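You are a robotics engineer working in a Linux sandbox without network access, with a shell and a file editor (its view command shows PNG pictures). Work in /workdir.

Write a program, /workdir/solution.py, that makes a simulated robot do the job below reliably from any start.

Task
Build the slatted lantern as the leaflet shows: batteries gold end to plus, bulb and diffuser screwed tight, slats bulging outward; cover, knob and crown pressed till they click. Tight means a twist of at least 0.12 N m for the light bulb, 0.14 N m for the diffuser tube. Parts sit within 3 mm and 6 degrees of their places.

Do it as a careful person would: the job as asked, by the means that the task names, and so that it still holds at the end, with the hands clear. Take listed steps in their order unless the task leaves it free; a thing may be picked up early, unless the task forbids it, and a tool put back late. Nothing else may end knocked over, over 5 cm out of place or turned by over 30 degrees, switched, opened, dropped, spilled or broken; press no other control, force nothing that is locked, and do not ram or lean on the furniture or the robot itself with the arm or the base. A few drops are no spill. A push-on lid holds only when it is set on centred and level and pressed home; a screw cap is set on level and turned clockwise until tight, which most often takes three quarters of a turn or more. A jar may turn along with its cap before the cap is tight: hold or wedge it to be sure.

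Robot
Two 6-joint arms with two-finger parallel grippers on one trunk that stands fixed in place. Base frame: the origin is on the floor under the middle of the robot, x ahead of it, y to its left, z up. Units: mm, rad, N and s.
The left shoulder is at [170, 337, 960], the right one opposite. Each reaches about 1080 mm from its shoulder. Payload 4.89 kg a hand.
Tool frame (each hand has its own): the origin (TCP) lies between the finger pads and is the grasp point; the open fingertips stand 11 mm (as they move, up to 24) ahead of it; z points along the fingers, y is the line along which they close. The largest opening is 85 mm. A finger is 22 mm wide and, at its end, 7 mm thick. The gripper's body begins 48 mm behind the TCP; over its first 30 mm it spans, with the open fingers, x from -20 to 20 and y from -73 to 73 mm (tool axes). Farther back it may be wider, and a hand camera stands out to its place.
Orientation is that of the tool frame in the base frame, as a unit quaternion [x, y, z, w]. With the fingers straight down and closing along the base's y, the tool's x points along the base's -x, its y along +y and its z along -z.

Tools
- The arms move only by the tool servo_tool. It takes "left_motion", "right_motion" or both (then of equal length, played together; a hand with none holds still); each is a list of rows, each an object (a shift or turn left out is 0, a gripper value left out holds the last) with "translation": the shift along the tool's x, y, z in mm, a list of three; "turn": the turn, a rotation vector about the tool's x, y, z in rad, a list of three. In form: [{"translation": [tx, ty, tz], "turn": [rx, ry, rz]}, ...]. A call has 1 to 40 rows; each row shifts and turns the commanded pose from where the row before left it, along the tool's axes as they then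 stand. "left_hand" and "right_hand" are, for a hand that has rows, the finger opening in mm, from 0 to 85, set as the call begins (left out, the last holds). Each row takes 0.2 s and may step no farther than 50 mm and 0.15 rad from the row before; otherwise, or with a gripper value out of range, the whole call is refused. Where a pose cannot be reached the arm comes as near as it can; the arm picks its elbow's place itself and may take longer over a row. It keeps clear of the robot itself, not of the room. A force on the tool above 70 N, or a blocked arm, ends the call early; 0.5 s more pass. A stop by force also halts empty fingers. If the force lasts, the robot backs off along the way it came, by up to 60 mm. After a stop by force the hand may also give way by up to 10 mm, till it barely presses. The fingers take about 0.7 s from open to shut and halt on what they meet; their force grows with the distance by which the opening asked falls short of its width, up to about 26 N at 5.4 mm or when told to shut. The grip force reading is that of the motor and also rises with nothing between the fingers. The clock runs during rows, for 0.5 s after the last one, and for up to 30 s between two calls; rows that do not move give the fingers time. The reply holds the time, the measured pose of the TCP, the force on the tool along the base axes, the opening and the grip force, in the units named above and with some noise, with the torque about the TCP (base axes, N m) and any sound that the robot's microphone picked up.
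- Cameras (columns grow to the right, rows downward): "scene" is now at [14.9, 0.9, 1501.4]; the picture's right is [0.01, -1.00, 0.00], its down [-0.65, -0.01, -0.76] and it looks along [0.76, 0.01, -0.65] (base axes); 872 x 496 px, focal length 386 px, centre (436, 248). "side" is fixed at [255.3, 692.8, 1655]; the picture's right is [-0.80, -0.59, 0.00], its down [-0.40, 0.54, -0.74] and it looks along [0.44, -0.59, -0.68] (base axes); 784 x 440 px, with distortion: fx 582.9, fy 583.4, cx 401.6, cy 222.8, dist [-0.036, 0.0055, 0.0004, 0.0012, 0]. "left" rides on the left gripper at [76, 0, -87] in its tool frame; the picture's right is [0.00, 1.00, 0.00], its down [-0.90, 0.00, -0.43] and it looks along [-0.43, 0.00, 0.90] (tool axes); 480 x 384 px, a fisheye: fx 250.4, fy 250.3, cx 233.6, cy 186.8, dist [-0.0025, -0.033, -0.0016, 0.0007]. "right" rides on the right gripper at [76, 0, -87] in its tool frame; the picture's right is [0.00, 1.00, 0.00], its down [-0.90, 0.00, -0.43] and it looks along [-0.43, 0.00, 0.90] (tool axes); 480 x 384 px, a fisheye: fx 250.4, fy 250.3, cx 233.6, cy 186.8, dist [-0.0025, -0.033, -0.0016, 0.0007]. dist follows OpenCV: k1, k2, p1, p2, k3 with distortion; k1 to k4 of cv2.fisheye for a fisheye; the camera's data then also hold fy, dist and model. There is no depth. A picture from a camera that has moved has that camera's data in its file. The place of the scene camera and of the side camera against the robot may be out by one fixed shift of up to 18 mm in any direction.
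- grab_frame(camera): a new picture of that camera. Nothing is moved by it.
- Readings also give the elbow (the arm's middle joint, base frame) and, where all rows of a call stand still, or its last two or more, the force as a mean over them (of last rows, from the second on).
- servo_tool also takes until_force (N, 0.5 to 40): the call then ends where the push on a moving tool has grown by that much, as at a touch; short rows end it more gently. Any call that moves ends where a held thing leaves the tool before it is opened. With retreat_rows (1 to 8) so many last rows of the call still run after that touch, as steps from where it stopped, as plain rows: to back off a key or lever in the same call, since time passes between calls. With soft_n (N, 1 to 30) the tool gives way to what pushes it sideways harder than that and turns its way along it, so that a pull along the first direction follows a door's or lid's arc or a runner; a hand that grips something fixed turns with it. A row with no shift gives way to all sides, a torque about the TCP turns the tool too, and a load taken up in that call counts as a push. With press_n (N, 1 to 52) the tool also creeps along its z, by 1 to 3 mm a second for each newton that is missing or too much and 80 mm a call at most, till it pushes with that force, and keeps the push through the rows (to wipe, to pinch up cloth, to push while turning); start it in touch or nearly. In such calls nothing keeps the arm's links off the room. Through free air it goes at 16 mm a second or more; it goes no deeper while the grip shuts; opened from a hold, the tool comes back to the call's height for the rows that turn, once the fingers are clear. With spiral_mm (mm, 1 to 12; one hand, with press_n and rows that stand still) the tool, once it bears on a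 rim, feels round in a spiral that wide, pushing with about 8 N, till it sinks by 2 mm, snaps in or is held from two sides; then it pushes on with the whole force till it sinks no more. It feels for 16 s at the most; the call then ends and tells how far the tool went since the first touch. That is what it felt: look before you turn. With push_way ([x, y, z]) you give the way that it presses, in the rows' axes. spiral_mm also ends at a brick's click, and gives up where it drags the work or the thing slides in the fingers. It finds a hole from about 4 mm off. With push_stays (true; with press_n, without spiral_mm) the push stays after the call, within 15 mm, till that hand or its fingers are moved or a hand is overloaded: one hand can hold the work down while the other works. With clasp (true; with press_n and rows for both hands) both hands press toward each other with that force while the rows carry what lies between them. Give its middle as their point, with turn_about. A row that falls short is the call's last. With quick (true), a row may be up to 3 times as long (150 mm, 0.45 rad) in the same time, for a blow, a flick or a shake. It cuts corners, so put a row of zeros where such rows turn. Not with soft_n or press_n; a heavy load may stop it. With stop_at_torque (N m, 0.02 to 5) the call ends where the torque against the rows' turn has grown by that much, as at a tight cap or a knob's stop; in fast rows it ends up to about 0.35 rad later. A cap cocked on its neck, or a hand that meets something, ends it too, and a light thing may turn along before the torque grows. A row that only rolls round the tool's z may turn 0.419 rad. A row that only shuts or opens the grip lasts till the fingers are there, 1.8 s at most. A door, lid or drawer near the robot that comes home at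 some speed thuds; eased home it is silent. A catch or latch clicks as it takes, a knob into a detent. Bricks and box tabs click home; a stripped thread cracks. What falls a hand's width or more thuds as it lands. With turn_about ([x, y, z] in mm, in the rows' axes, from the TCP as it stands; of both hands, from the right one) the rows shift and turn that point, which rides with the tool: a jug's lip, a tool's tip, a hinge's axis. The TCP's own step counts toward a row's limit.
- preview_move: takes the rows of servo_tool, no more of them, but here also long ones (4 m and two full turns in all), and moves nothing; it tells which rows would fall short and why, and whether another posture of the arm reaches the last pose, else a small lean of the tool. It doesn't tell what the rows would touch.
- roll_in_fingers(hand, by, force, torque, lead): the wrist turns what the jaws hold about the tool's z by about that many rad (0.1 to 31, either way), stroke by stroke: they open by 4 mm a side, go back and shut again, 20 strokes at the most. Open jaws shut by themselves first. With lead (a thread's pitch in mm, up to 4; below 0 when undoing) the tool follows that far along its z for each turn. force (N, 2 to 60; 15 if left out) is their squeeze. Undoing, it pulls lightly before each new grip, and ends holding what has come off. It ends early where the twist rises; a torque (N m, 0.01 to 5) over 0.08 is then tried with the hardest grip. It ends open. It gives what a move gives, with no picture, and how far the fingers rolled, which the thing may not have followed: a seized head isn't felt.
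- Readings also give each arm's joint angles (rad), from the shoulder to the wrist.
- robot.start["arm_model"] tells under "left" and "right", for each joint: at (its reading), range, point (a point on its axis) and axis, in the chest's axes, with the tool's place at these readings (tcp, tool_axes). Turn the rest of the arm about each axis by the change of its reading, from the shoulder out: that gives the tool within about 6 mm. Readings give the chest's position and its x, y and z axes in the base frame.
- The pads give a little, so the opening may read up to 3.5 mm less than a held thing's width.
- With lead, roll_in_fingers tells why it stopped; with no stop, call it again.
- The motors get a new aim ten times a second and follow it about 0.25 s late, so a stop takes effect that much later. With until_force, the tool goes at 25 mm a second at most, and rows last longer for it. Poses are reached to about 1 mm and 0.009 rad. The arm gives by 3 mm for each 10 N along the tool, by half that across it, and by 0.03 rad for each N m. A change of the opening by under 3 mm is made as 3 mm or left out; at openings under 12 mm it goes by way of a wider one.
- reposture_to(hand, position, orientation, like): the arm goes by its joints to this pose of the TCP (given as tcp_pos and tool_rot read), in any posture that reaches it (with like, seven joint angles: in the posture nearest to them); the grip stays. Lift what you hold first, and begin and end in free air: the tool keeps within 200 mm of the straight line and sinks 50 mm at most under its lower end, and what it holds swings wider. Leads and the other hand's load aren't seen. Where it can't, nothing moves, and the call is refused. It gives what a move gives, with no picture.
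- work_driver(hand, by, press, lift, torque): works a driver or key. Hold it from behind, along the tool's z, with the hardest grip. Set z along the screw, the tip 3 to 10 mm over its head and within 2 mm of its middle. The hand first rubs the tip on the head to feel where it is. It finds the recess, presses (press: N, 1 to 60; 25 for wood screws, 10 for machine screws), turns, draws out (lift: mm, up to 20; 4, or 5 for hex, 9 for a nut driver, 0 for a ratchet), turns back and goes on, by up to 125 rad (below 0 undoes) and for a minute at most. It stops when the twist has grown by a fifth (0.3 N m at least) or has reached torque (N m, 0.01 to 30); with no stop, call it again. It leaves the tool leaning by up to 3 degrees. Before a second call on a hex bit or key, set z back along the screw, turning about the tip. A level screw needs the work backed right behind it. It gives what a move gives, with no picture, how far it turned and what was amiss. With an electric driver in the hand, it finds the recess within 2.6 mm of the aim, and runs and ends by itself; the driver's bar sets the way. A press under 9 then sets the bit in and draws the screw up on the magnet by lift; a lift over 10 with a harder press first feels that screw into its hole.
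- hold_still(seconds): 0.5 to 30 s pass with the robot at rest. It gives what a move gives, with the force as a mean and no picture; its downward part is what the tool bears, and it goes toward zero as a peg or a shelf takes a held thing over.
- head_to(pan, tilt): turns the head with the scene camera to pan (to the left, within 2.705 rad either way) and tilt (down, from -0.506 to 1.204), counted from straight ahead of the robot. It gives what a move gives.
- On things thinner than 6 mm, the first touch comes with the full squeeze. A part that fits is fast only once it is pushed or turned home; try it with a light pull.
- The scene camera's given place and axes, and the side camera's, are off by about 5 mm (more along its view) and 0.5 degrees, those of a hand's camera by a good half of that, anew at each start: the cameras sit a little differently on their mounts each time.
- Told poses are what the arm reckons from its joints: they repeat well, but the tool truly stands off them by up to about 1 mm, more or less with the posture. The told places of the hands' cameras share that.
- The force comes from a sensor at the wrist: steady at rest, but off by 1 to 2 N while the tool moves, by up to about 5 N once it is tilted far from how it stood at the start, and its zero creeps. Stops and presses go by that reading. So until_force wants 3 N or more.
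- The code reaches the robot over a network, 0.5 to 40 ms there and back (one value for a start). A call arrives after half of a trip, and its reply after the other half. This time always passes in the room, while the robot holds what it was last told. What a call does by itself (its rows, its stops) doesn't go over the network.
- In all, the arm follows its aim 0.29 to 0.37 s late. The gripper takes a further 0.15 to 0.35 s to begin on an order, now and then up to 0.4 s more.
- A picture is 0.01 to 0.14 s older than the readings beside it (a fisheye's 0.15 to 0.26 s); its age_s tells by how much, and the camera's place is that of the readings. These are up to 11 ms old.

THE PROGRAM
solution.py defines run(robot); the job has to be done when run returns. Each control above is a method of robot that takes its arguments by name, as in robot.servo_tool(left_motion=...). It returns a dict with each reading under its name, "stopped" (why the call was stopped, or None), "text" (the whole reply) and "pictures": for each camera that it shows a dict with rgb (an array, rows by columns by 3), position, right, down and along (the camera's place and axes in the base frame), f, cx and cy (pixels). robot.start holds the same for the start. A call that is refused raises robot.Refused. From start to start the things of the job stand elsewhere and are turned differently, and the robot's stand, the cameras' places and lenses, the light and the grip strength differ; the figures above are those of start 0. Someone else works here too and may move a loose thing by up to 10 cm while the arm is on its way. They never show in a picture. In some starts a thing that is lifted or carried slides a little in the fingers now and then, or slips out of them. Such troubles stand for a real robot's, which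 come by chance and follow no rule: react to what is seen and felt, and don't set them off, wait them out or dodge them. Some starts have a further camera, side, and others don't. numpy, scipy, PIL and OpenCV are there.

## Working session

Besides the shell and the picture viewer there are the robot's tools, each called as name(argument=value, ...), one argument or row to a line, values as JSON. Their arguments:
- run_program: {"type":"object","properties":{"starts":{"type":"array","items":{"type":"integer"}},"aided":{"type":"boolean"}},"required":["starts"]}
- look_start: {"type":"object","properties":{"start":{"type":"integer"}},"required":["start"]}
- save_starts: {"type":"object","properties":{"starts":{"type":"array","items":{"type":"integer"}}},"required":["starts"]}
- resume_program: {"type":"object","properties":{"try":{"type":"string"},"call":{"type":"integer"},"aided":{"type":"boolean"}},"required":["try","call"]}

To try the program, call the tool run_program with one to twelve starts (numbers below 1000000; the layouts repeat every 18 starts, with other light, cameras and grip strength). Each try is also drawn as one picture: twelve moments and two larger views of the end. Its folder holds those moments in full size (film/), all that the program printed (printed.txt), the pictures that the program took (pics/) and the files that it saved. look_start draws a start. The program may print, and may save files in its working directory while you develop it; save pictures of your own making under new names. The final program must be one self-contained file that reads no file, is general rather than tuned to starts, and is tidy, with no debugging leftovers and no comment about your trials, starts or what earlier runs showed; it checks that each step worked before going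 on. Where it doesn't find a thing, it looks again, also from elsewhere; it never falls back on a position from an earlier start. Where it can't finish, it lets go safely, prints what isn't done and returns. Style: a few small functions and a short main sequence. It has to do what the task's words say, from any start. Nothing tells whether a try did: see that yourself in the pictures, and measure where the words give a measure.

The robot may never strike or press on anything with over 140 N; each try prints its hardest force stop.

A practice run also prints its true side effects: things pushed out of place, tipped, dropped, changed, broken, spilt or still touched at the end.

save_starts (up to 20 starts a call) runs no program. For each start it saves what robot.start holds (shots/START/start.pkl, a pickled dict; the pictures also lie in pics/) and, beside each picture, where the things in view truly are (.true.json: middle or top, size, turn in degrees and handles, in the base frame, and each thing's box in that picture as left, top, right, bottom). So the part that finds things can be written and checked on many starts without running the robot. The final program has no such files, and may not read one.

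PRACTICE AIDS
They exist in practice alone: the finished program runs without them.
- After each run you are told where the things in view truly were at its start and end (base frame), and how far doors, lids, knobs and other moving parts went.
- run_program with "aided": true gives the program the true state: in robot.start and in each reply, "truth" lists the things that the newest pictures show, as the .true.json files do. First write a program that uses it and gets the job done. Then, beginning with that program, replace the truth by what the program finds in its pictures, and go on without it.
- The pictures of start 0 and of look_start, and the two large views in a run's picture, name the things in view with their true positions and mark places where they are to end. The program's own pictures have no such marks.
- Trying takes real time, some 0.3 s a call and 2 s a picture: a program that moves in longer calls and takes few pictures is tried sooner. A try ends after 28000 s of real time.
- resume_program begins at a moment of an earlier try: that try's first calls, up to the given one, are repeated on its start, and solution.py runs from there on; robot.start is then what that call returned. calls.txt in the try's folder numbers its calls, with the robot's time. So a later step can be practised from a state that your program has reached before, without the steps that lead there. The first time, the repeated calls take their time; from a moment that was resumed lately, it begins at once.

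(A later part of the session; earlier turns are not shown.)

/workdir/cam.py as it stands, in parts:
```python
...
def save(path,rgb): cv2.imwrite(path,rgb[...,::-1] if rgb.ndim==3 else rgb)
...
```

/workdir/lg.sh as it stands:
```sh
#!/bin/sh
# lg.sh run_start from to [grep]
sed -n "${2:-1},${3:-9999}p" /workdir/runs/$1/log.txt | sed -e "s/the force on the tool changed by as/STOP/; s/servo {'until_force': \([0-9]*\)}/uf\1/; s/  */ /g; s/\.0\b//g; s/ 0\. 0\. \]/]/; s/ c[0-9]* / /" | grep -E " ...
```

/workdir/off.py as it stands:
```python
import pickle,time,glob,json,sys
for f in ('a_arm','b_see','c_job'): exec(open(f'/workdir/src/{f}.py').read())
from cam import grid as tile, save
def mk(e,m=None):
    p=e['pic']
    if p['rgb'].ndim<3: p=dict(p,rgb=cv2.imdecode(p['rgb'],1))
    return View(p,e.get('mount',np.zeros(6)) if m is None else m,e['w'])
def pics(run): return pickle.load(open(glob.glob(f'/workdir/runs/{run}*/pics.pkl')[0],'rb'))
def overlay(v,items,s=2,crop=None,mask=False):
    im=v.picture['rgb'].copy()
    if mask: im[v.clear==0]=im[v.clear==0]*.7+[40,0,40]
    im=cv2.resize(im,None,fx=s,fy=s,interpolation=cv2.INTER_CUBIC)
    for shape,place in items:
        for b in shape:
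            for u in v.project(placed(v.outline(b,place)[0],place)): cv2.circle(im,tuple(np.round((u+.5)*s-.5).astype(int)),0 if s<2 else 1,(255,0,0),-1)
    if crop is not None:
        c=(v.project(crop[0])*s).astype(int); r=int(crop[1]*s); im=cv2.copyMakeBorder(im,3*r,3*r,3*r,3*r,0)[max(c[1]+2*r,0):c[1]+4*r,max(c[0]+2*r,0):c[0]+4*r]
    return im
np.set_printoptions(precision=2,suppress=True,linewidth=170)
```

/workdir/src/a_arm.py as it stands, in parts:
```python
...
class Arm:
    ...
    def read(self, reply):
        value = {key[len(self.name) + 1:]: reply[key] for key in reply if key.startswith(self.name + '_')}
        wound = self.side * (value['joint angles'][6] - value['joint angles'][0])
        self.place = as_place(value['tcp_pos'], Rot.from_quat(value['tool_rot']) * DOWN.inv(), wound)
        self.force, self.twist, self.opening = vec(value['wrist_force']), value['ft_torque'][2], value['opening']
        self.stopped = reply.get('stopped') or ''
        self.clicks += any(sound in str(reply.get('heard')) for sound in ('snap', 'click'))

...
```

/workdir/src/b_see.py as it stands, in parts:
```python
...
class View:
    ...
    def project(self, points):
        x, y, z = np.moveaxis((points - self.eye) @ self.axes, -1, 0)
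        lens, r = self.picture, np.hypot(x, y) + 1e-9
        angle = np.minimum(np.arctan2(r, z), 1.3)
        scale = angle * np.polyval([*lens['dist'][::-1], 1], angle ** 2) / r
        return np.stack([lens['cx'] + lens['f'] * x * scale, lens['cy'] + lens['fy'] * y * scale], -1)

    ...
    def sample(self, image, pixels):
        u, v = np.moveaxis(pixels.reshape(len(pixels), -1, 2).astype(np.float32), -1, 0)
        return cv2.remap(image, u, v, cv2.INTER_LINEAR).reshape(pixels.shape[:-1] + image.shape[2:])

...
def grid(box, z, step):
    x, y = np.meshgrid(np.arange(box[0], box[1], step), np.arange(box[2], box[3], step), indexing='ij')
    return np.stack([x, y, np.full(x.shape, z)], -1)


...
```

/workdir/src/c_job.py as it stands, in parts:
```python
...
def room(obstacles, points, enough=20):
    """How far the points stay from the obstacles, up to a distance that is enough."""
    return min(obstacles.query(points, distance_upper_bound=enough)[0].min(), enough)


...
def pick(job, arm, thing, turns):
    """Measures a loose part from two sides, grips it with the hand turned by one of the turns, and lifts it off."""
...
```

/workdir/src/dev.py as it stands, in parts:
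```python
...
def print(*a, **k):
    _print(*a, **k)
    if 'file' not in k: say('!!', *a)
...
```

run_program(
  starts=[0,1,2,3,4,5,7,8,10,12],
  aided=true,
)

```text
start 0: the program ran to its end; ended at 631 s after 385 calls; force stops 0; side effects: sl slat on the floor; picture: runs/018_start0/film.png
truly, at the start (base frame, mm): lantern base middle [834.0, 59.0, 773.0], turned -91.0 degrees; pale slat middle [860.0, 382.0, 816.0], turned 180.0 degrees; dark slat middle [860.0, 253.0, 816.0], turned 180.0 degrees; pale slat middle [860.0, 341.0, 816.0], turned 180.0 degrees; dark slat middle [860.0, 209.0, 816.0], turned 180.0 degrees; pale slat middle [860.0, 297.0, 816.0], turned 180.0 degrees; dark slat middle [760.0, 383.0, 816.0], turned 180.0 degrees; pale slat middle [760.0, 295.0, 816.0], turned 180.0 degrees; dark slat middle [760.0, 341.0, 816.0], turned 180.0 degrees; pale slat middle [760.0, 209.0, 816.0], turned 180.0 degrees; dark slat middle [760.0, 251.0, 816.0], turned 180.0 degrees; reflector ring middle [797.0, -131.0, 750.0], turned -89.0 degrees; lantern battery middle [784.0, -315.0, 751.0], turned -89.0 degrees; lantern battery middle [734.0, -316.0, 751.0], turned -89.0 degrees; battery cover middle [739.0, -219.0, 754.0], turned -89.0 degrees; dimmer knob middle [734.0, -132.0, 752.0], turned -89.0 degrees
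truly, at the end (base frame, mm): lantern base middle [763.0, 88.0, 773.0], turned -86.0 degrees; pale slat middle [859.0, 384.0, 815.0], turned -180.0 degrees; dark slat middle [860.0, 252.0, 815.0], turned -180.0 degrees; pale slat middle [859.0, 349.0, 816.0], turned -180.0 degrees; dark slat middle [892.0, 151.0, 753.0], turned -167.0 degrees; pale slat middle [860.0, 305.0, 816.0], turned -180.0 degrees; dark slat middle [759.0, 384.0, 815.0], turned -180.0 degrees; pale slat middle [760.0, 296.0, 815.0], turned -180.0 degrees; dark slat middle [759.0, 345.0, 815.0], turned -180.0 degrees; pale slat middle [266.0, 52.0, 2.0], turned -8.0 degrees; dark slat middle [760.0, 252.0, 815.0], turned -180.0 degrees; reflector ring middle [791.0, 89.0, 794.0], turned -89.0 degrees; lantern battery middle [703.0, 35.0, 767.0], turned -70.0 degrees; lantern battery middle [734.0, -314.0, 751.0], turned -90.0 degrees; battery cover middle [802.0, -6.0, 772.0], turned -86.0 degrees; dimmer knob middle [767.0, -60.0, 748.0], turned 101.0 degrees
fit_ring: the fingers met something on the way to the ring
fit_ring: the fingers met something on the way to the ring

start 1: the program ran to its end; ended at 575 s after 349 calls; force stops 0; side effects: none; picture: runs/018_start1/film.png
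truly, at the start (base frame, mm): lantern base middle [730.0, -42.0, 773.0], turned -94.0 degrees; pale slat middle [779.0, 277.0, 816.0], turned 180.0 degrees; dark slat middle [779.0, 147.0, 816.0], turned -180.0 degrees; pale slat middle [779.0, 235.0, 816.0], turned -180.0 degrees; dark slat middle [779.0, 103.0, 816.0], turned -180.0 degrees; pale slat middle [779.0, 191.0, 816.0], turned -180.0 degrees; dark slat middle [679.0, 277.0, 816.0], turned 180.0 degrees; pale slat middle [679.0, 189.0, 816.0], turned 180.0 degrees; dark slat middle [679.0, 235.0, 816.0], turned -180.0 degrees; pale slat middle [679.0, 103.0, 816.0], turned -180.0 degrees; dark slat middle [679.0, 145.0, 816.0], turned 180.0 degrees; reflector ring middle [693.0, -230.0, 750.0], turned -90.0 degrees; lantern battery middle [679.0, -414.0, 751.0], turned -90.0 degrees; lantern battery middle [629.0, -414.0, 751.0], turned -90.0 degrees; battery cover middle [674.0, -304.0, 754.0], turned 38.0 degrees; dimmer knob middle [630.0, -230.0, 752.0], turned -90.0 degrees
truly, at the end (base frame, mm): lantern base middle [724.0, -42.0, 773.0], turned -92.0 degrees; pale slat middle [779.0, 278.0, 815.0], turned 180.0 degrees; dark slat middle [779.0, 146.0, 815.0], turned 180.0 degrees; pale slat middle [779.0, 234.0, 815.0], turned 180.0 degrees; dark slat middle [700.0, 65.0, 766.0], turned 152.0 degrees; pale slat middle [779.0, 190.0, 815.0], turned 180.0 degrees; dark slat middle [679.0, 278.0, 815.0], turned 180.0 degrees; pale slat middle [679.0, 190.0, 815.0], turned 180.0 degrees; dark slat middle [679.0, 234.0, 815.0], turned 180.0 degrees; pale slat middle [677.0, 13.0, 773.0], turned 146.0 degrees; dark slat middle [679.0, 146.0, 815.0], turned 180.0 degrees; reflector ring middle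 [751.0, -43.0, 794.0], turned -95.0 degrees; lantern battery middle [702.0, -365.0, 751.0], turned -88.0 degrees; lantern battery middle [629.0, -414.0, 751.0], turned -90.0 degrees; battery cover middle [674.0, -124.0, 771.0], turned 78.0 degrees; dimmer knob middle [663.0, -165.0, 748.0], turned -90.0 degrees

start 2: the program ran to its end; ended at 721 s after 426 calls; force stops 0; side effects: none; picture: runs/018_start2/film.png
truly, at the start (base frame, mm): lantern base middle [746.0, -5.0, 773.0], turned -87.0 degrees; pale slat middle [771.0, 317.0, 816.0], turned 175.0 degrees; dark slat middle [759.0, 188.0, 816.0], turned 175.0 degrees; pale slat middle [767.0, 276.0, 816.0], turned 175.0 degrees; dark slat middle [755.0, 144.0, 816.0], turned 175.0 degrees; pale slat middle [763.0, 232.0, 816.0], turned 175.0 degrees; dark slat middle [672.0, 326.0, 816.0], turned 175.0 degrees; pale slat middle [664.0, 238.0, 816.0], turned 175.0 degrees; dark slat middle [668.0, 285.0, 816.0], turned 175.0 degrees; pale slat middle [656.0, 153.0, 816.0], turned 175.0 degrees; dark slat middle [660.0, 195.0, 816.0], turned 175.0 degrees; reflector ring middle [693.0, -180.0, 750.0], turned -90.0 degrees; lantern battery middle [679.0, -364.0, 751.0], turned -90.0 degrees; lantern battery middle [629.0, -364.0, 751.0], turned -90.0 degrees; battery cover middle [624.0, -246.0, 754.0], turned -88.0 degrees; dimmer knob middle [630.0, -180.0, 752.0], turned -90.0 degrees
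truly, at the end (base frame, mm): lantern base middle [746.0, -5.0, 773.0], turned -87.0 degrees; pale slat middle [771.0, 318.0, 815.0], turned 175.0 degrees; dark slat middle [759.0, 186.0, 815.0], turned 175.0 degrees; pale slat middle [767.0, 274.0, 815.0], turned 175.0 degrees; dark slat middle [717.0, 58.0, 788.0], turned -143.0 degrees; pale slat middle [686.0, 116.0, 755.0], turned 140.0 degrees; dark slat middle [672.0, 327.0, 815.0], turned 175.0 degrees; pale slat middle [664.0, 239.0, 815.0], turned 175.0 degrees; dark slat middle [668.0, 283.0, 815.0], turned 175.0 degrees; pale slat middle [721.0, 30.0, 832.0], turned 147.0 degrees; dark slat middle [660.0, 196.0, 815.0], turned 175.0 degrees; reflector ring middle [773.0, -4.0, 794.0], turned -96.0 degrees; lantern battery middle [673.0, 20.0, 768.0], turned -87.0 degrees; lantern battery middle [655.0, 19.0, 768.0], turned -87.0 degrees; battery cover middle [700.0, -99.0, 767.0], turned -116.0 degrees; dimmer knob middle [649.0, -116.0, 752.0], turned -173.0 degrees

start 3: the program ran to its end; ended at 924 s after 474 calls; force stops 0; side effects: none; picture: runs/018_start3/film.png
truly, at the start (base frame, mm): lantern base middle [891.0, 52.0, 773.0], turned -93.0 degrees; pale slat middle [923.0, 373.0, 816.0], turned 178.0 degrees; dark slat middle [918.0, 244.0, 816.0], turned 178.0 degrees; pale slat middle [922.0, 332.0, 816.0], turned 178.0 degrees; dark slat middle [916.0, 200.0, 816.0], turned 178.0 degrees; pale slat middle [920.0, 288.0, 816.0], turned 178.0 degrees; dark slat middle [824.0, 378.0, 816.0], turned 178.0 degrees; pale slat middle [820.0, 290.0, 816.0], turned 178.0 degrees; dark slat middle [822.0, 336.0, 816.0], turned 178.0 degrees; pale slat middle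 [816.0, 204.0, 816.0], turned 178.0 degrees; dark slat middle [818.0, 246.0, 816.0], turned 178.0 degrees; reflector ring middle [843.0, -130.0, 750.0], turned -90.0 degrees; lantern battery middle [829.0, -314.0, 751.0], turned -90.0 degrees; lantern battery middle [779.0, -314.0, 751.0], turned -90.0 degrees; battery cover middle [830.0, -205.0, 754.0], turned 87.0 degrees; dimmer knob middle [780.0, -130.0, 752.0], turned -90.0 degrees
truly, at the end (base frame, mm): lantern base middle [768.0, 52.0, 772.0], turned -94.0 degrees; pale slat middle [923.0, 374.0, 815.0], turned 178.0 degrees; dark slat middle [918.0, 242.0, 815.0], turned 178.0 degrees; pale slat middle [922.0, 330.0, 815.0], turned 178.0 degrees; dark slat middle [902.0, 100.0, 749.0], turned -3.0 degrees; pale slat middle [920.0, 286.0, 815.0], turned 178.0 degrees; dark slat middle [823.0, 378.0, 815.0], turned 178.0 degrees; pale slat middle [863.0, 178.0, 756.0], turned 170.0 degrees; dark slat middle [822.0, 334.0, 815.0], turned 178.0 degrees; pale slat middle [811.0, -11.0, 831.0], turned -76.0 degrees; dark slat middle [818.0, 246.0, 815.0], turned 178.0 degrees; reflector ring middle [795.0, 50.0, 793.0], turned -94.0 degrees; lantern battery middle [699.0, 86.0, 766.0], turned -94.0 degrees; lantern battery middle [681.0, 87.0, 766.0], turned -93.0 degrees; battery cover middle [784.0, -56.0, 762.0], turned 162.0 degrees; dimmer knob middle [809.0, -46.0, 748.0], turned -87.0 degrees

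start 4: the program ran to its end; ended at 370 s after 265 calls; force stops 0; side effects: none; picture: runs/018_start4/film.png
truly, at the start (base frame, mm): lantern base middle [844.0, 10.0, 773.0], turned -86.0 degrees; pale slat middle [879.0, 327.0, 816.0], turned 180.0 degrees; dark slat middle [879.0, 197.0, 816.0], turned -180.0 degrees; pale slat middle [879.0, 285.0, 816.0], turned -180.0 degrees; dark slat middle [879.0, 153.0, 816.0], turned -180.0 degrees; pale slat middle [879.0, 241.0, 816.0], turned -180.0 degrees; dark slat middle [779.0, 327.0, 816.0], turned 180.0 degrees; pale slat middle [779.0, 239.0, 816.0], turned 180.0 degrees; dark slat middle [779.0, 285.0, 816.0], turned -180.0 degrees; pale slat middle [779.0, 153.0, 816.0], turned -180.0 degrees; dark slat middle [779.0, 195.0, 816.0], turned 180.0 degrees; reflector ring middle [795.0, -188.0, 750.0], turned -90.0 degrees; lantern battery middle [782.0, -372.0, 751.0], turned -90.0 degrees; lantern battery middle [732.0, -372.0, 751.0], turned -90.0 degrees; battery cover middle [772.0, -278.0, 754.0], turned 146.0 degrees; dimmer knob middle [732.0, -188.0, 752.0], turned -90.0 degrees
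truly, at the end (base frame, mm): lantern base middle [763.0, 12.0, 773.0], turned -89.0 degrees; pale slat middle [879.0, 327.0, 815.0], turned 180.0 degrees; dark slat middle [879.0, 195.0, 815.0], turned 180.0 degrees; pale slat middle [879.0, 283.0, 815.0], turned 180.0 degrees; dark slat middle [878.0, 151.0, 815.0], turned 180.0 degrees; pale slat middle [879.0, 239.0, 815.0], turned 180.0 degrees; dark slat middle [779.0, 327.0, 815.0], turned 180.0 degrees; pale slat middle [779.0, 239.0, 815.0], turned 180.0 degrees; dark slat middle [779.0, 283.0, 815.0], turned 180.0 degrees; pale slat middle [779.0, 145.0, 815.0], turned 180.0 degrees; dark slat middle [779.0, 195.0, 815.0], turned 180.0 degrees; reflector ring middle [796.0, -187.0, 750.0], turned -90.0 degrees; lantern battery middle [763.0, -224.0, 751.0], turned 9.0 degrees; lantern battery middle [732.0, -372.0, 751.0], turned -90.0 degrees; battery cover middle [764.0, -290.0, 754.0], turned 152.0 degrees; dimmer knob middle [732.0, -188.0, 752.0], turned -90.0 degrees

start 5: the program ran to its end; ended at 790 s after 465 calls; force stops 0; side effects: none; picture: runs/018_start5/film.png
truly, at the start (base frame, mm): lantern base middle [784.0, -6.0, 773.0], turned 90.0 degrees; pale slat middle [836.0, 327.0, 816.0], turned -175.0 degrees; dark slat middle [848.0, 198.0, 816.0], turned -175.0 degrees; pale slat middle [840.0, 286.0, 816.0], turned -175.0 degrees; dark slat middle [852.0, 155.0, 816.0], turned -175.0 degrees; pale slat middle [844.0, 242.0, 816.0], turned -175.0 degrees; dark slat middle [737.0, 318.0, 816.0], turned -175.0 degrees; pale slat middle [744.0, 231.0, 816.0], turned -175.0 degrees; dark slat middle [740.0, 277.0, 816.0], turned -175.0 degrees; pale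 slat middle [752.0, 146.0, 816.0], turned -175.0 degrees; dark slat middle [748.0, 187.0, 816.0], turned -175.0 degrees; reflector ring middle [793.0, -180.0, 750.0], turned -90.0 degrees; lantern battery middle [779.0, -364.0, 751.0], turned -90.0 degrees; lantern battery middle [729.0, -364.0, 751.0], turned -90.0 degrees; battery cover middle [735.0, -268.0, 754.0], turned -90.0 degrees; dimmer knob middle [730.0, -180.0, 752.0], turned -90.0 degrees
truly, at the end (base frame, mm): lantern base middle [759.0, -4.0, 773.0], turned 93.0 degrees; pale slat middle [836.0, 328.0, 815.0], turned -175.0 degrees; dark slat middle [848.0, 197.0, 815.0], turned -175.0 degrees; pale slat middle [840.0, 284.0, 815.0], turned -175.0 degrees; dark slat middle [852.0, 153.0, 815.0], turned -175.0 degrees; pale slat middle [844.0, 241.0, 815.0], turned -175.0 degrees; dark slat middle [736.0, 319.0, 815.0], turned -175.0 degrees; pale slat middle [803.0, 105.0, 758.0], turned -167.0 degrees; dark slat middle [740.0, 275.0, 815.0], turned -175.0 degrees; pale slat middle [779.0, 34.0, 831.0], turned 39.0 degrees; dark slat middle [804.0, 56.0, 770.0], turned -163.0 degrees; reflector ring middle [730.0, -6.0, 794.0], turned -91.0 degrees; lantern battery middle [850.0, -28.0, 768.0], turned 93.0 degrees; lantern battery middle [832.0, -29.0, 768.0], turned 93.0 degrees; battery cover middle [786.0, -120.0, 758.0], turned -89.0 degrees; dimmer knob middle [746.0, -164.0, 752.0], turned -90.0 degrees
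fit_ring: the fingers met something on the way to the ring

start 7: the program ran to its end; ended at 849 s after 438 calls; force stops 0; side effects: sl slat on the floor; picture: runs/018_start7/film.png
truly, at the start (base frame, mm): lantern base middle [782.0, 62.0, 773.0], turned -89.0 degrees; pale slat middle [855.0, 380.0, 816.0], turned -180.0 degrees; dark slat middle [856.0, 250.0, 816.0], turned -180.0 degrees; pale slat middle [855.0, 338.0, 816.0], turned -180.0 degrees; dark slat middle [856.0, 206.0, 816.0], turned -180.0 degrees; pale slat middle [856.0, 294.0, 816.0], turned -180.0 degrees; dark slat middle [755.0, 379.0, 816.0], turned -180.0 degrees; pale slat middle [756.0, 291.0, 816.0], turned -180.0 degrees; dark slat middle [755.0, 338.0, 816.0], turned -180.0 degrees; pale slat middle [756.0, 206.0, 816.0], turned -180.0 degrees; dark slat middle [756.0, 247.0, 816.0], turned -180.0 degrees; reflector ring middle [793.0, -130.0, 750.0], turned -90.0 degrees; lantern battery middle [779.0, -314.0, 751.0], turned -90.0 degrees; lantern battery middle [729.0, -314.0, 751.0], turned -90.0 degrees; battery cover middle [775.0, -201.0, 754.0], turned -7.0 degrees; dimmer knob middle [730.0, -130.0, 752.0], turned -90.0 degrees
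truly, at the end (base frame, mm): lantern base middle [765.0, 63.0, 773.0], turned -91.0 degrees; pale slat middle [855.0, 381.0, 815.0], turned -180.0 degrees; dark slat middle [856.0, 249.0, 815.0], turned -180.0 degrees; pale slat middle [855.0, 337.0, 815.0], turned -180.0 degrees; dark slat middle [903.0, 82.0, 742.0], turned -175.0 degrees; pale slat middle [856.0, 293.0, 815.0], turned -180.0 degrees; dark slat middle [755.0, 380.0, 815.0], turned -180.0 degrees; pale slat middle [122.0, 463.0, 2.0], turned -115.0 degrees; dark slat middle [755.0, 336.0, 815.0], turned -180.0 degrees; pale slat middle [813.0, 122.0, 831.0], turned 71.0 degrees; dark slat middle [756.0, 248.0, 815.0], turned -180.0 degrees; reflector ring middle [793.0, 63.0, 794.0], turned -93.0 degrees; lantern battery middle [693.0, 93.0, 768.0], turned -91.0 degrees; lantern battery middle [675.0, 93.0, 768.0], turned -91.0 degrees; battery cover middle [774.0, -201.0, 754.0], turned -7.0 degrees; dimmer knob middle [727.0, -160.0, 752.0], turned -93.0 degrees

start 8: the program ran to its end; ended at 744 s after 451 calls; force stops 0; side effects: none; picture: runs/018_start8/film.png
truly, at the start (base frame, mm): lantern base middle [800.0, 1.0, 773.0], turned -86.0 degrees; pale slat middle [864.0, 322.0, 816.0], turned 174.0 degrees; dark slat middle [851.0, 194.0, 816.0], turned 174.0 degrees; pale slat middle [859.0, 281.0, 816.0], turned 174.0 degrees; dark slat middle [847.0, 150.0, 816.0], turned 174.0 degrees; pale slat middle [855.0, 238.0, 816.0], turned 174.0 degrees; dark slat middle [764.0, 332.0, 816.0], turned 174.0 degrees; pale slat middle [755.0, 245.0, 816.0], turned 174.0 degrees; dark slat middle [760.0, 291.0, 816.0], turned 174.0 degrees; pale slat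 middle [747.0, 160.0, 816.0], turned 174.0 degrees; dark slat middle [751.0, 201.0, 816.0], turned 174.0 degrees; reflector ring middle [800.0, -182.0, 750.0], turned -89.0 degrees; lantern battery middle [789.0, -366.0, 751.0], turned -89.0 degrees; lantern battery middle [739.0, -367.0, 751.0], turned -89.0 degrees; battery cover middle [765.0, -259.0, 754.0], turned -14.0 degrees; dimmer knob middle [737.0, -183.0, 752.0], turned -89.0 degrees
truly, at the end (base frame, mm): lantern base middle [741.0, 59.0, 773.0], turned -83.0 degrees; pale slat middle [857.0, 358.0, 815.0], turned 176.0 degrees; dark slat middle [848.0, 232.0, 815.0], turned 176.0 degrees; pale slat middle [854.0, 314.0, 815.0], turned 176.0 degrees; dark slat middle [726.0, 157.0, 754.0], turned 98.0 degrees; pale slat middle [945.0, 97.0, 742.0], turned -155.0 degrees; dark slat middle [757.0, 365.0, 815.0], turned 176.0 degrees; pale slat middle [781.0, 124.0, 831.0], turned 79.0 degrees; dark slat middle [754.0, 321.0, 815.0], turned 176.0 degrees; pale slat middle [714.0, 93.0, 831.0], turned 151.0 degrees; dark slat middle [748.0, 234.0, 815.0], turned 176.0 degrees; reflector ring middle [769.0, 63.0, 794.0], turned -82.0 degrees; lantern battery middle [796.0, -110.0, 747.0], turned -88.0 degrees; lantern battery middle [739.0, -367.0, 751.0], turned -89.0 degrees; battery cover middle [827.0, -75.0, 757.0], turned -5.0 degrees; dimmer knob middle [744.0, -94.0, 748.0], turned -88.0 degrees
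fit_slat: the fingers met something on the way to the slat

start 10: the program ran to its end; ended at 681 s after 389 calls; force stops 0; side effects: none; picture: runs/018_start10/film.png
truly, at the start (base frame, mm): lantern base middle [814.0, 60.0, 773.0], turned -91.0 degrees; pale slat middle [845.0, 394.0, 816.0], turned -172.0 degrees; dark slat middle [862.0, 266.0, 816.0], turned -172.0 degrees; pale slat middle [850.0, 353.0, 816.0], turned -172.0 degrees; dark slat middle [868.0, 222.0, 816.0], turned -172.0 degrees; pale slat middle [856.0, 309.0, 816.0], turned -172.0 degrees; dark slat middle [746.0, 380.0, 816.0], turned -172.0 degrees; pale slat middle [758.0, 293.0, 816.0], turned -172.0 degrees; dark slat middle [751.0, 339.0, 816.0], turned -172.0 degrees; pale slat middle [769.0, 208.0, 816.0], turned -172.0 degrees; dark slat middle [764.0, 249.0, 816.0], turned -172.0 degrees; reflector ring middle [792.0, -130.0, 750.0], turned -90.0 degrees; lantern battery middle [778.0, -314.0, 751.0], turned -90.0 degrees; lantern battery middle [728.0, -314.0, 751.0], turned -90.0 degrees; battery cover middle [734.0, -218.0, 754.0], turned -90.0 degrees; dimmer knob middle [729.0, -130.0, 752.0], turned -90.0 degrees
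truly, at the end (base frame, mm): lantern base middle [764.0, 58.0, 773.0], turned -90.0 degrees; pale slat middle [845.0, 395.0, 815.0], turned -172.0 degrees; dark slat middle [862.0, 264.0, 815.0], turned -172.0 degrees; pale slat middle [851.0, 351.0, 815.0], turned -172.0 degrees; dark slat middle [832.0, 110.0, 778.0], turned 177.0 degrees; pale slat middle [856.0, 308.0, 815.0], turned -172.0 degrees; dark slat middle [746.0, 381.0, 815.0], turned -172.0 degrees; pale slat middle [757.0, 294.0, 815.0], turned -172.0 degrees; dark slat middle [751.0, 338.0, 815.0], turned -172.0 degrees; pale slat middle [777.0, 168.0, 771.0], turned -170.0 degrees; dark slat middle [763.0, 251.0, 815.0], turned -172.0 degrees; reflector ring middle [792.0, 58.0, 794.0], turned -90.0 degrees; lantern battery middle [692.0, 86.0, 768.0], turned -90.0 degrees; lantern battery middle [674.0, 86.0, 768.0], turned -89.0 degrees; battery cover middle [742.0, -210.0, 754.0], turned -89.0 degrees; dimmer knob middle [729.0, -34.0, 753.0], turned -1.0 degrees

start 12: the program ran to its end; ended at 536 s after 364 calls; force stops 0; side effects: none; picture: runs/018_start12/film.png
truly, at the start (base frame, mm): lantern base middle [841.0, 60.0, 773.0], turned -87.0 degrees; pale slat middle [875.0, 383.0, 816.0], turned 173.0 degrees; dark slat middle [860.0, 254.0, 816.0], turned 173.0 degrees; pale slat middle [870.0, 342.0, 816.0], turned 173.0 degrees; dark slat middle [855.0, 211.0, 816.0], turned 173.0 degrees; pale slat middle [865.0, 298.0, 816.0], turned 173.0 degrees; dark slat middle [776.0, 394.0, 816.0], turned 173.0 degrees; pale slat middle [766.0, 307.0, 816.0], turned 173.0 degrees; dark slat middle [771.0, 353.0, 816.0], turned 173.0 degrees; pale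 slat middle [756.0, 222.0, 816.0], turned 173.0 degrees; dark slat middle [761.0, 263.0, 816.0], turned 173.0 degrees; reflector ring middle [793.0, -130.0, 750.0], turned -90.0 degrees; lantern battery middle [779.0, -314.0, 751.0], turned -90.0 degrees; lantern battery middle [729.0, -314.0, 751.0], turned -90.0 degrees; battery cover middle [743.0, -236.0, 754.0], turned -173.0 degrees; dimmer knob middle [730.0, -130.0, 752.0], turned -90.0 degrees
truly, at the end (base frame, mm): lantern base middle [763.0, 60.0, 773.0], turned -86.0 degrees; pale slat middle [875.0, 384.0, 815.0], turned 173.0 degrees; dark slat middle [860.0, 253.0, 815.0], turned 173.0 degrees; pale slat middle [870.0, 340.0, 815.0], turned 173.0 degrees; dark slat middle [855.0, 209.0, 815.0], turned 174.0 degrees; pale slat middle [775.0, 163.0, 768.0], turned 169.0 degrees; dark slat middle [776.0, 395.0, 815.0], turned 173.0 degrees; pale slat middle [854.0, 66.0, 831.0], turned 4.0 degrees; dark slat middle [771.0, 351.0, 815.0], turned 173.0 degrees; pale slat middle [806.0, 123.0, 831.0], turned 76.0 degrees; dark slat middle [761.0, 264.0, 815.0], turned 173.0 degrees; reflector ring middle [794.0, -122.0, 750.0], turned -90.0 degrees; lantern battery middle [763.0, -313.0, 751.0], turned -43.0 degrees; lantern battery middle [729.0, -314.0, 751.0], turned -90.0 degrees; battery cover middle [779.0, -57.0, 750.0], turned -174.0 degrees; dimmer knob middle [770.0, -58.0, 748.0], turned -90.0 degrees
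```

```bash
cd /workdir; for s in 0 1 2 3 4 5 7 8 10 12; do echo "== $s"; ./lg.sh 018_start$s 1 9999 'DROPPED|!! fit|PICS|!! the [a-z]* [^s]' | sed 's/^\[[0-9]*s p[0-9]*\] //' | tr '\n' ';' | cut -c1-600; echo; done
```

```text
== 0
DROPPED battery near [764.2 88.5 826. ];PICS battery 25;DROPPED knob near [752.7 10.7 821.6];PICS knob 30;DROPPED cover near [785.6 -35. 822.4];PICS cover 35;!! fit_ring: the fingers met something on the way to the ring;!! fit_ring: the fingers met something on the way to the ring;DROPPED bulb near [818.9 -53.2 822.7];PICS bulb 63;DROPPED slat near [739.6 139.6 945.7];PICS slat 75;DROPPED slat near [872.7 134.8 945. ];PICS slat 83;

== 1
DROPPED battery near [ 701.3 -296.1 811.5];PICS battery 25;DROPPED knob near [ 657.8 -112.1 807.8];PICS knob 30;DROPPED cover near [661.7 -29.9 825.4];PICS cover 35;DROPPED bulb near [ 742. -165.8 823.8];PICS bulb 46;DROPPED slat near [681.9 -19.5 945.7];PICS slat 58;DROPPED slat near [692.5 -30.1 947.2];PICS slat 66;

== 2
DROPPED knob near [668.9 -86.5 808.6];PICS knob 39;DROPPED cover near [686.6 -44. 822.7];PICS cover 44;DROPPED bulb near [769.8 -13.4 883. ];PICS bulb 53;DROPPED slat near [709.9 152.7 944.8];PICS slat 69;DROPPED slat near [672.5 56.1 944.6];PICS slat 77;

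== 3
DROPPED knob near [820.8 -24.6 821.3];PICS knob 35;DROPPED cover near [840.7 3.1 823.3];PICS cover 40;DROPPED slat near [865.8 200.7 944.3];PICS slat 66;DROPPED slat near [893.1 88.2 945.4];PICS slat 74;

== 4
DROPPED battery near [ 791.5 -163.9 810.2];PICS battery 25;!! the fingers met something on the way to the knob;PICS knob 30;!! the cover is not where it was seen;PICS cover 34;!! the fingers met something on the way to the ring;PICS ring 41;DROPPED bulb near [825. -57. 854.6];PICS bulb 46;DROPPED tube near [791. 11.7 955. ];PICS tube 51;DROPPED slat near [791.3 129.3 946. ];PICS slat 59;DROPPED slat near [865.2 96.3 945.7];PICS slat 67;

== 5
DROPPED knob near [ 787.4 -103.3 794. ];PICS knob 35;DROPPED cover near [ 797.9 -107.7 815.1];PICS cover 40;!! fit_ring: the fingers met something on the way to the ring;DROPPED bulb near [ 824.3 -145.4 854.6];PICS bulb 58;DROPPED slat near [792. 132. 944.6];PICS slat 74;DROPPED slat near [846.6 61.3 945.5];PICS slat 82;

== 7
!! the knob is not where it was seen;PICS knob 33;DROPPED cover near [ 782.6 -130.9 803.7];PICS cover 38;DROPPED slat near [815.4 248.7 944.7];PICS slat 64;DROPPED slat near [850.1 97.8 946.8];PICS slat 72;

== 8
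DROPPED battery near [784. -92.9 826. ];PICS battery 25;DROPPED knob near [721.2 -54.2 818.7];PICS knob 30;DROPPED cover near [769.1 -70.5 827.3];PICS cover 35;DROPPED bulb near [780. 39. 883.5];PICS bulb 49;!! fit_slat: the fingers met something on the way to the slat;DROPPED slat near [884.8 116.1 946.4];PICS slat 76;DROPPED slat near [785.4 180.4 946. ];PICS slat 84;

== 10
DROPPED knob near [732.2 9.4 821.8];PICS knob 33;DROPPED cover near [ 766.5 -167.6 802.8];PICS cover 38;DROPPED bulb near [790.9 57.3 882.7];PICS bulb 49;DROPPED slat near [795.7 173.3 944.7];PICS slat 61;DROPPED slat near [767.3 139.6 944.8];PICS slat 69;

== 12
DROPPED battery near [ 789.2 -245.1 811.6];PICS battery 25;DROPPED knob near [769.3 -18.1 807.7];PICS knob 30;DROPPED cover near [789.4 -28. 824.4];PICS cover 35;DROPPED ring near [794.7 -78. 792.8];PICS ring 42;DROPPED bulb near [813.3 11.4 855.6];PICS bulb 47;DROPPED tube near [813.6 12.1 954.3];PICS tube 52;DROPPED slat near [764.8 146.4 945.3];PICS slat 68;DROPPED slat near [868.7 182.8 945.6];PICS slat 76;
```

```bash
cd /workdir && for s in 2 3 5 7 10; do ./lg.sh 018_start$s 1 9999 | grep -v ' base \[' | awk '/draw_near/{f=1} f{print} /DONE fit_battery/{n++} n==2{exit}' | grep -E 'touch|pressed' | sed 's/^\[[0-9]*s p[0-9]*\] //' | tr '\n' ';'; echo; done; grep -h 'twist\|pressed 4' runs/018*/log.txt | grep -v roll | sed 's/^\[[^]]*\] *//' | tr '\n' ';'
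```

```text
touch [-0.1 -0.1 -9.6] S;pressed 16 off -1.8;touch [-0.3 0.2 -2. ] S;pressed 16 off -1.8;
touch [ 0.3 0.2 -8.2] S;pressed 16 off -1.6;touch [-0.4 0.2 -2.9] S;pressed 16 off -1.8;
touch [-0.5 -0.6 -8.6] S;pressed 16 off -2;touch [ 0.4 0.4 -4.8] S;pressed 16 off -1.9;
touch [ 0.7 0.2 -9.6] S;pressed 16 off -2.4;touch [-0.6 0.4 -4.4] S;pressed 16 off -2.3;
touch [ 0.1 -0.4 -8.1] S;pressed 16 off -1.9;touch [ 0. -0. -2.8] S;pressed 16 off -1.8;
twist 0.19;pressed 4 off -0.0;twist 0.17;twist 0.23;pressed 4 off -0.2;twist 0.17;twist 0.22;pressed 4 off -0.0;twist 0.19;pressed 4 off 0.4;twist 0.12;twist 0.22;pressed 4 off -0.2;twist 0.21;pressed 4 off -0.6;twist 0.16;twist 0.25;pressed 4 off -0.2;twist 0.21;pressed 4 off -0.4;twist 0.21;pressed 4 off -0.4;twist 0.1;twist 0.21;pressed 4 off -0.3;
```

```bash
cd /workdir && ./lg.sh 018_start4 2 40 | grep -v ' base \[' | cut -c1-150; ./lg.sh 018_start0 1 99 | grep -B2 'fit_ring' | cut -c1-150;  ./lg.sh 018_start5 1 99 | grep -B1 'fit_ring' | cut -c1-150; ./lg.sh 018_start7 1 99 | grep -B2 'knob is' | cut -c1-150
cat > t11.py <<'E'
from off import *
import re
ims=[]
for s in (0,1,2,3,4,5,7,8,10,12):
    P=pics(f'018_start{s}/'); L=open(f'runs/018_start{s}/log.txt').read()
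    n=[int(x) for x in re.findall(r'PICS slat (\d+)',L)][-1]
    v=mk(P[n-2]); b=P[n-2]['base']
    g=grid((b[0]-200,b[0]+220,b[1]-230,b[1]+300),760,1.4)[::-1,::-1]
    im=np.clip(v.sample(v.rgb,v.project(g))*1.2,0,255).astype(np.uint8); cv2.putText(im,str(s),(5,20),0,.7,(255,255,0),2); ims.append(im)
save('v/a.png',tile(ims,4))
E
sed -i "s#runs/{run}\*/pics.pkl#runs/{run.strip(chr(47))}/pics.pkl#" off.py; python3 t11.py
```

```text
[23s p6] calibrated left [871.12 10.86 741.36 0.06] [ 1.02 2.77 -0.57 0.15 0.48 0.09]
[33s p9] survey psl[789 240] psl[889 328] psl[889 283] psl[789 152] psl[889 240] dsl[789 195] dsl[789 327] dsl[789 283] dsl[889 151] dsl[889 195]
[42s p11] find_base [872.55 10.02 741.36 0.06]
[58s p16] calibrated right [871.34 11.44 740.25 0.07] [ -0.13 0.09 -11.23 0.01 0.16 -0.2 ]
[67s p19] survey ba[ 783 -372] ba[ 733 -372] kn[ 733 -189] co[ 772 -278] ri[ 796 -188] bu[ 863 -187] tu[ 935 -192] cr[ 899 -342]
[67s p19] DONE draw_near
[87s p21] part battery [ 781.98 -372.03 744.25 4.72 0. ] 0.70 true [782, -372, 751] y-90 t9
[98s p21] DROPPED battery near [ 791.5 -163.9 810.2]
[100s p21] !! the battery slipped out of the fingers
[112s p24] PICS battery 25
[122s p26] part knob [ 731.99 -187.9 744.25] 0.84 true [732, -188, 752] y-90 t0
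[131s p26] !! the fingers met something on the way to the knob
[142s p29] PICS knob 30
[144s p30] !! the cover is not where it was seen
[154s p33] PICS cover 34
[175s p35] DONE draw_near
[182s p37] part ring [ 795.47 -187.27 744.25] 0.95 true [796, -187, 750] y-90 t0
[190s p37] !! the fingers met something on the way to the ring
[201s p40] PICS ring 41
[213s p42] part bulb [ 862.44 -187.24 744.25] 0.78 
[227s p42] DROPPED bulb near [825. -57. 854.6]
[229s p42] !! the bulb slipped out of the fingers
[240s p45] PICS bulb 46
[246s p47] part tube [ 936.77 -191.97 744.25 0.11 0. ] 0.83 
[261s p47] DROPPED tube near [791. 11.7 955. ]
[263s p47] !! the tube slipped out of the fingers
[273s p50] PICS tube 51
[286s p52] part slat [789.77 150.47 745.36 -0.03 -0.02] 0.88 true [779, 153, 816] y-180 t1
[303s p52] DROPPED slat near [791.3 129.3 946. ]
[305s p52] !! the slat slipped out of the fingers
[320s p58] PICS slat 59
[331s p60] part slat [889.19 150.06 745.36 -0.03 -0.01] 0.86 true [879, 152, 815] y-180 t0
[349s p60] DROPPED slat near [865.2 96.3 945.7]
[350s p60] !! the slat slipped out of the fingers
[367s p66] PICS slat 67
[219s p36] DONE draw_near
[229s p38] part ring [ 797.38 -131.51 744.31] 0.95 true [797, -131, 750] y-90 t0
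[233s p38] !! fit_ring: the fingers met something on the way to the ring
--
[247s p43] survey ba[ 734 -315] kn[766 -61] ri[ 797 -134] bu[ 864 -130] tu[ 938 -135] cr[ 900 -285]
[261s p45] part ring [ 797.81 -134.34 744.31] 0.95 true [797, -134, 750] y-90 t0
[265s p45] !! fit_ring: the fingers met something on the way to the ring
--
[350s p57] dip [-0.1 -0. -6.5] 
[354s p57] in -19.9
[356s p57] DONE fit_ring
[332s p43] part ring [ 792.98 -179.99 744.02] 0.95 true [793, -180, 750] y-90 t0
[339s p43] !! fit_ring: the fingers met something on the way to the ring
--
[416s p52] in -18
[419s p52] DONE fit_ring
[214s p27] pressed 16 off -2.3
[214s p27] DONE fit_battery
[228s p29] !! the knob is not where it was seen
```

View /workdir/v/a.png

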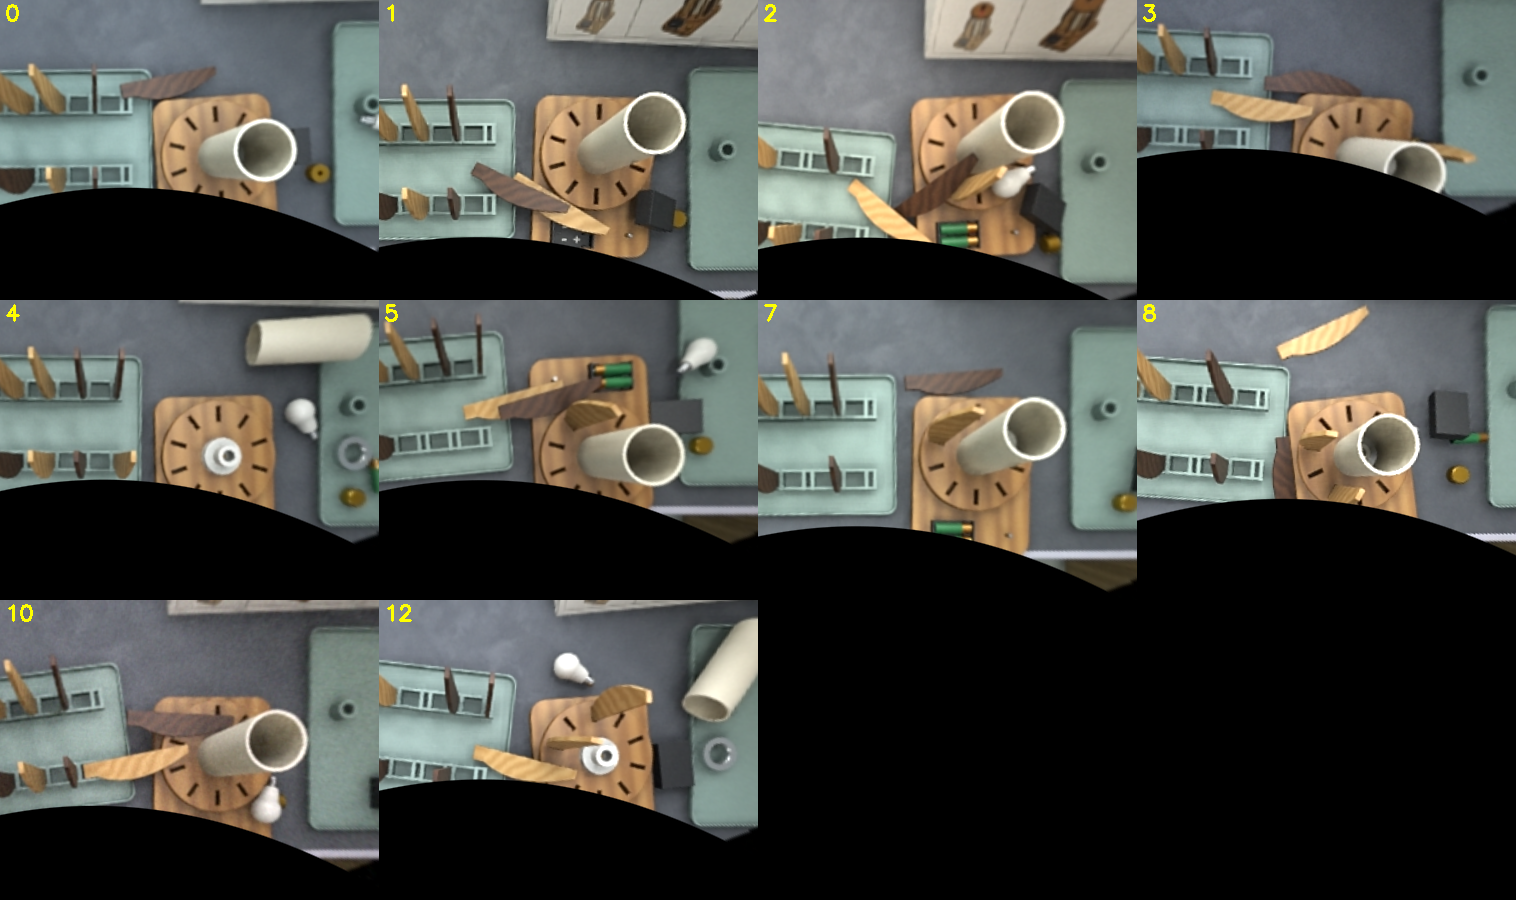

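```bash
cd /workdir && cat > t11.py <<'E'
from off import *
ims=[]
for r,k in (('018_start0',38),('018_start0',45),('018_start4',37),('018_start5',43),('018_start4',26),('018_start7',29)):
    P=pics(r); e=P[k]; v=mk(e); print(r,k,e['place'],e['w'])
    ims.append(cv2.resize(v.picture['rgb'],None,fx=1.05,fy=1.05))
save('v/a.png',tile(ims,3))
P=pics('018_start7')
for k in (19,28,29,30):
    print(k,P[k]['caller'],[(t['centre']) for t in P[k]['truth'] if 'knob' in t['name']])
E
python3 t11.py
```

```text
018_start0 38 [ 796.9 -131.5  794.5    0.     0.     0. ] 59.2
018_start0 45 [ 798.  -133.5  793.7   -0.    -0.     0. ] 59.2
018_start4 37 [ 795.  -187.3  793.9   -0.     0.    -0. ] 58.8
018_start5 43 [ 792.8 -179.2  793.6    0.    -0.    -0. ] 58.8
018_start4 26 [ 732.6 -189.   798.3    0.    -0.    -0. ] 36.7
018_start7 29 [ 729.4 -129.3  799.9    0.     0.     0. ] 37.0
19 overview [[730.0, -130.0, 752.0]]
28 pick [[730.0, -130.0, 752.0]]
29 pick [[727.0, -160.0, 752.0]]
30 overview [[727.0, -160.0, 752.0]]
```

View /workdir/v/a.png

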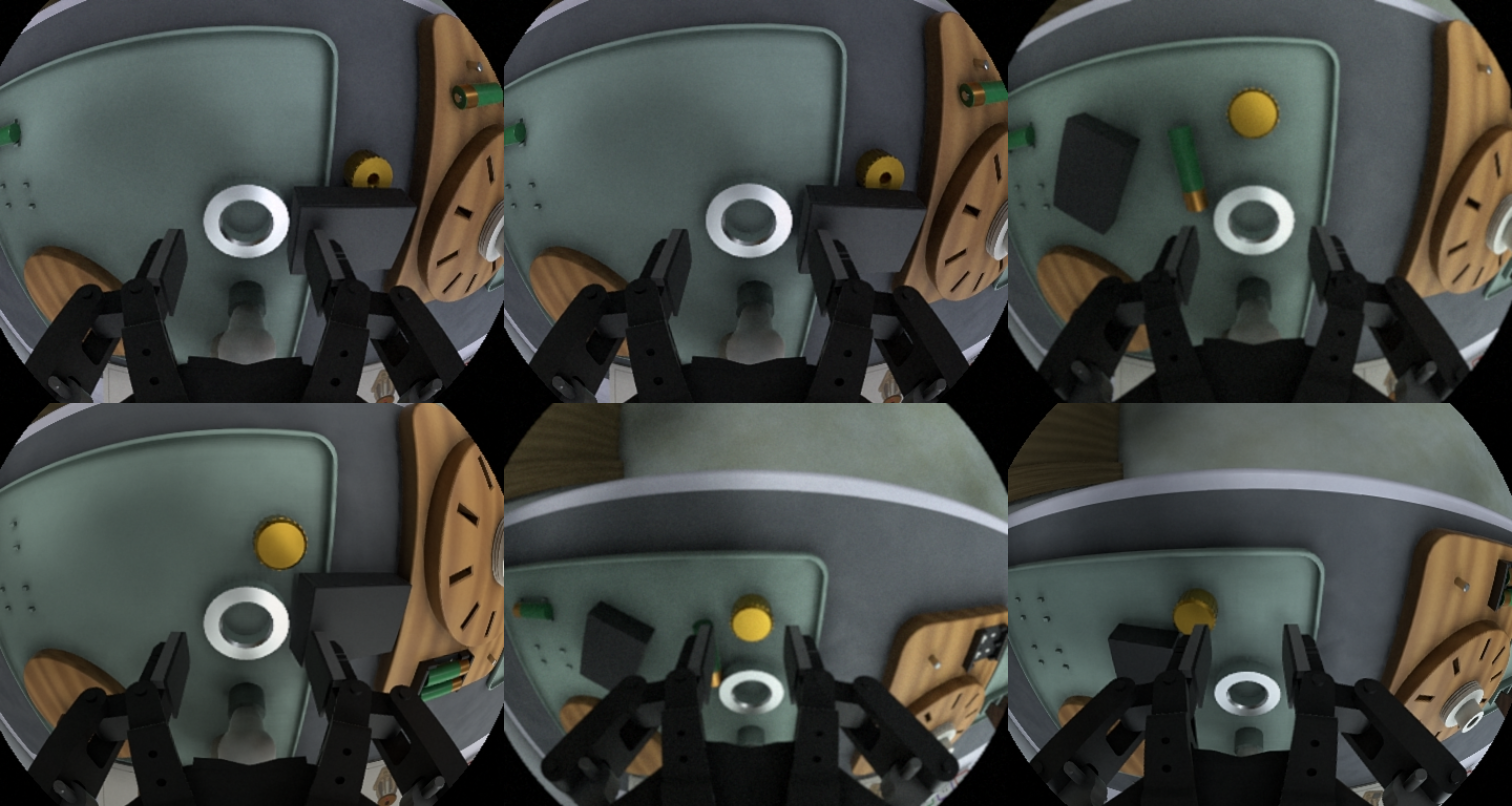

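```bash
cd /workdir && cp -r src src_v3
cat > t11.py <<'E'
from off import *
import re
def ortho(v,c,z,r,n=420):
    g=grid((c[0]-r,c[0]+r,c[1]-r,c[1]+r),z,2*r/n)[:n,:n][::-1,::-1]; return np.clip(v.sample(v.rgb,v.project(g))*1.1,0,255).astype(np.uint8)
ims=[]
P=pics('018_start4')
for k in (48,49,50): ims.append(ortho(mk(P[k]),(985,-110),768,100))
P=pics('018_start12')
for k in (60,62,64):
    print(k,P[k]['caller'],P[k]['place']); ims.append(ortho(mk(P[k]),(925,100),755,60))
save('v/a.png',tile(ims,3))
E
python3 t11.py
```

```text
60 pick [876.3  344.9  965.5   -0.09  -0.01  -0.01]
62 overview [ 747.5   130.2  1104.9    -0.      0.01   -0.25]
64 overview [ 747.8   459.9  1106.     -0.      0.01   -0.25]
```

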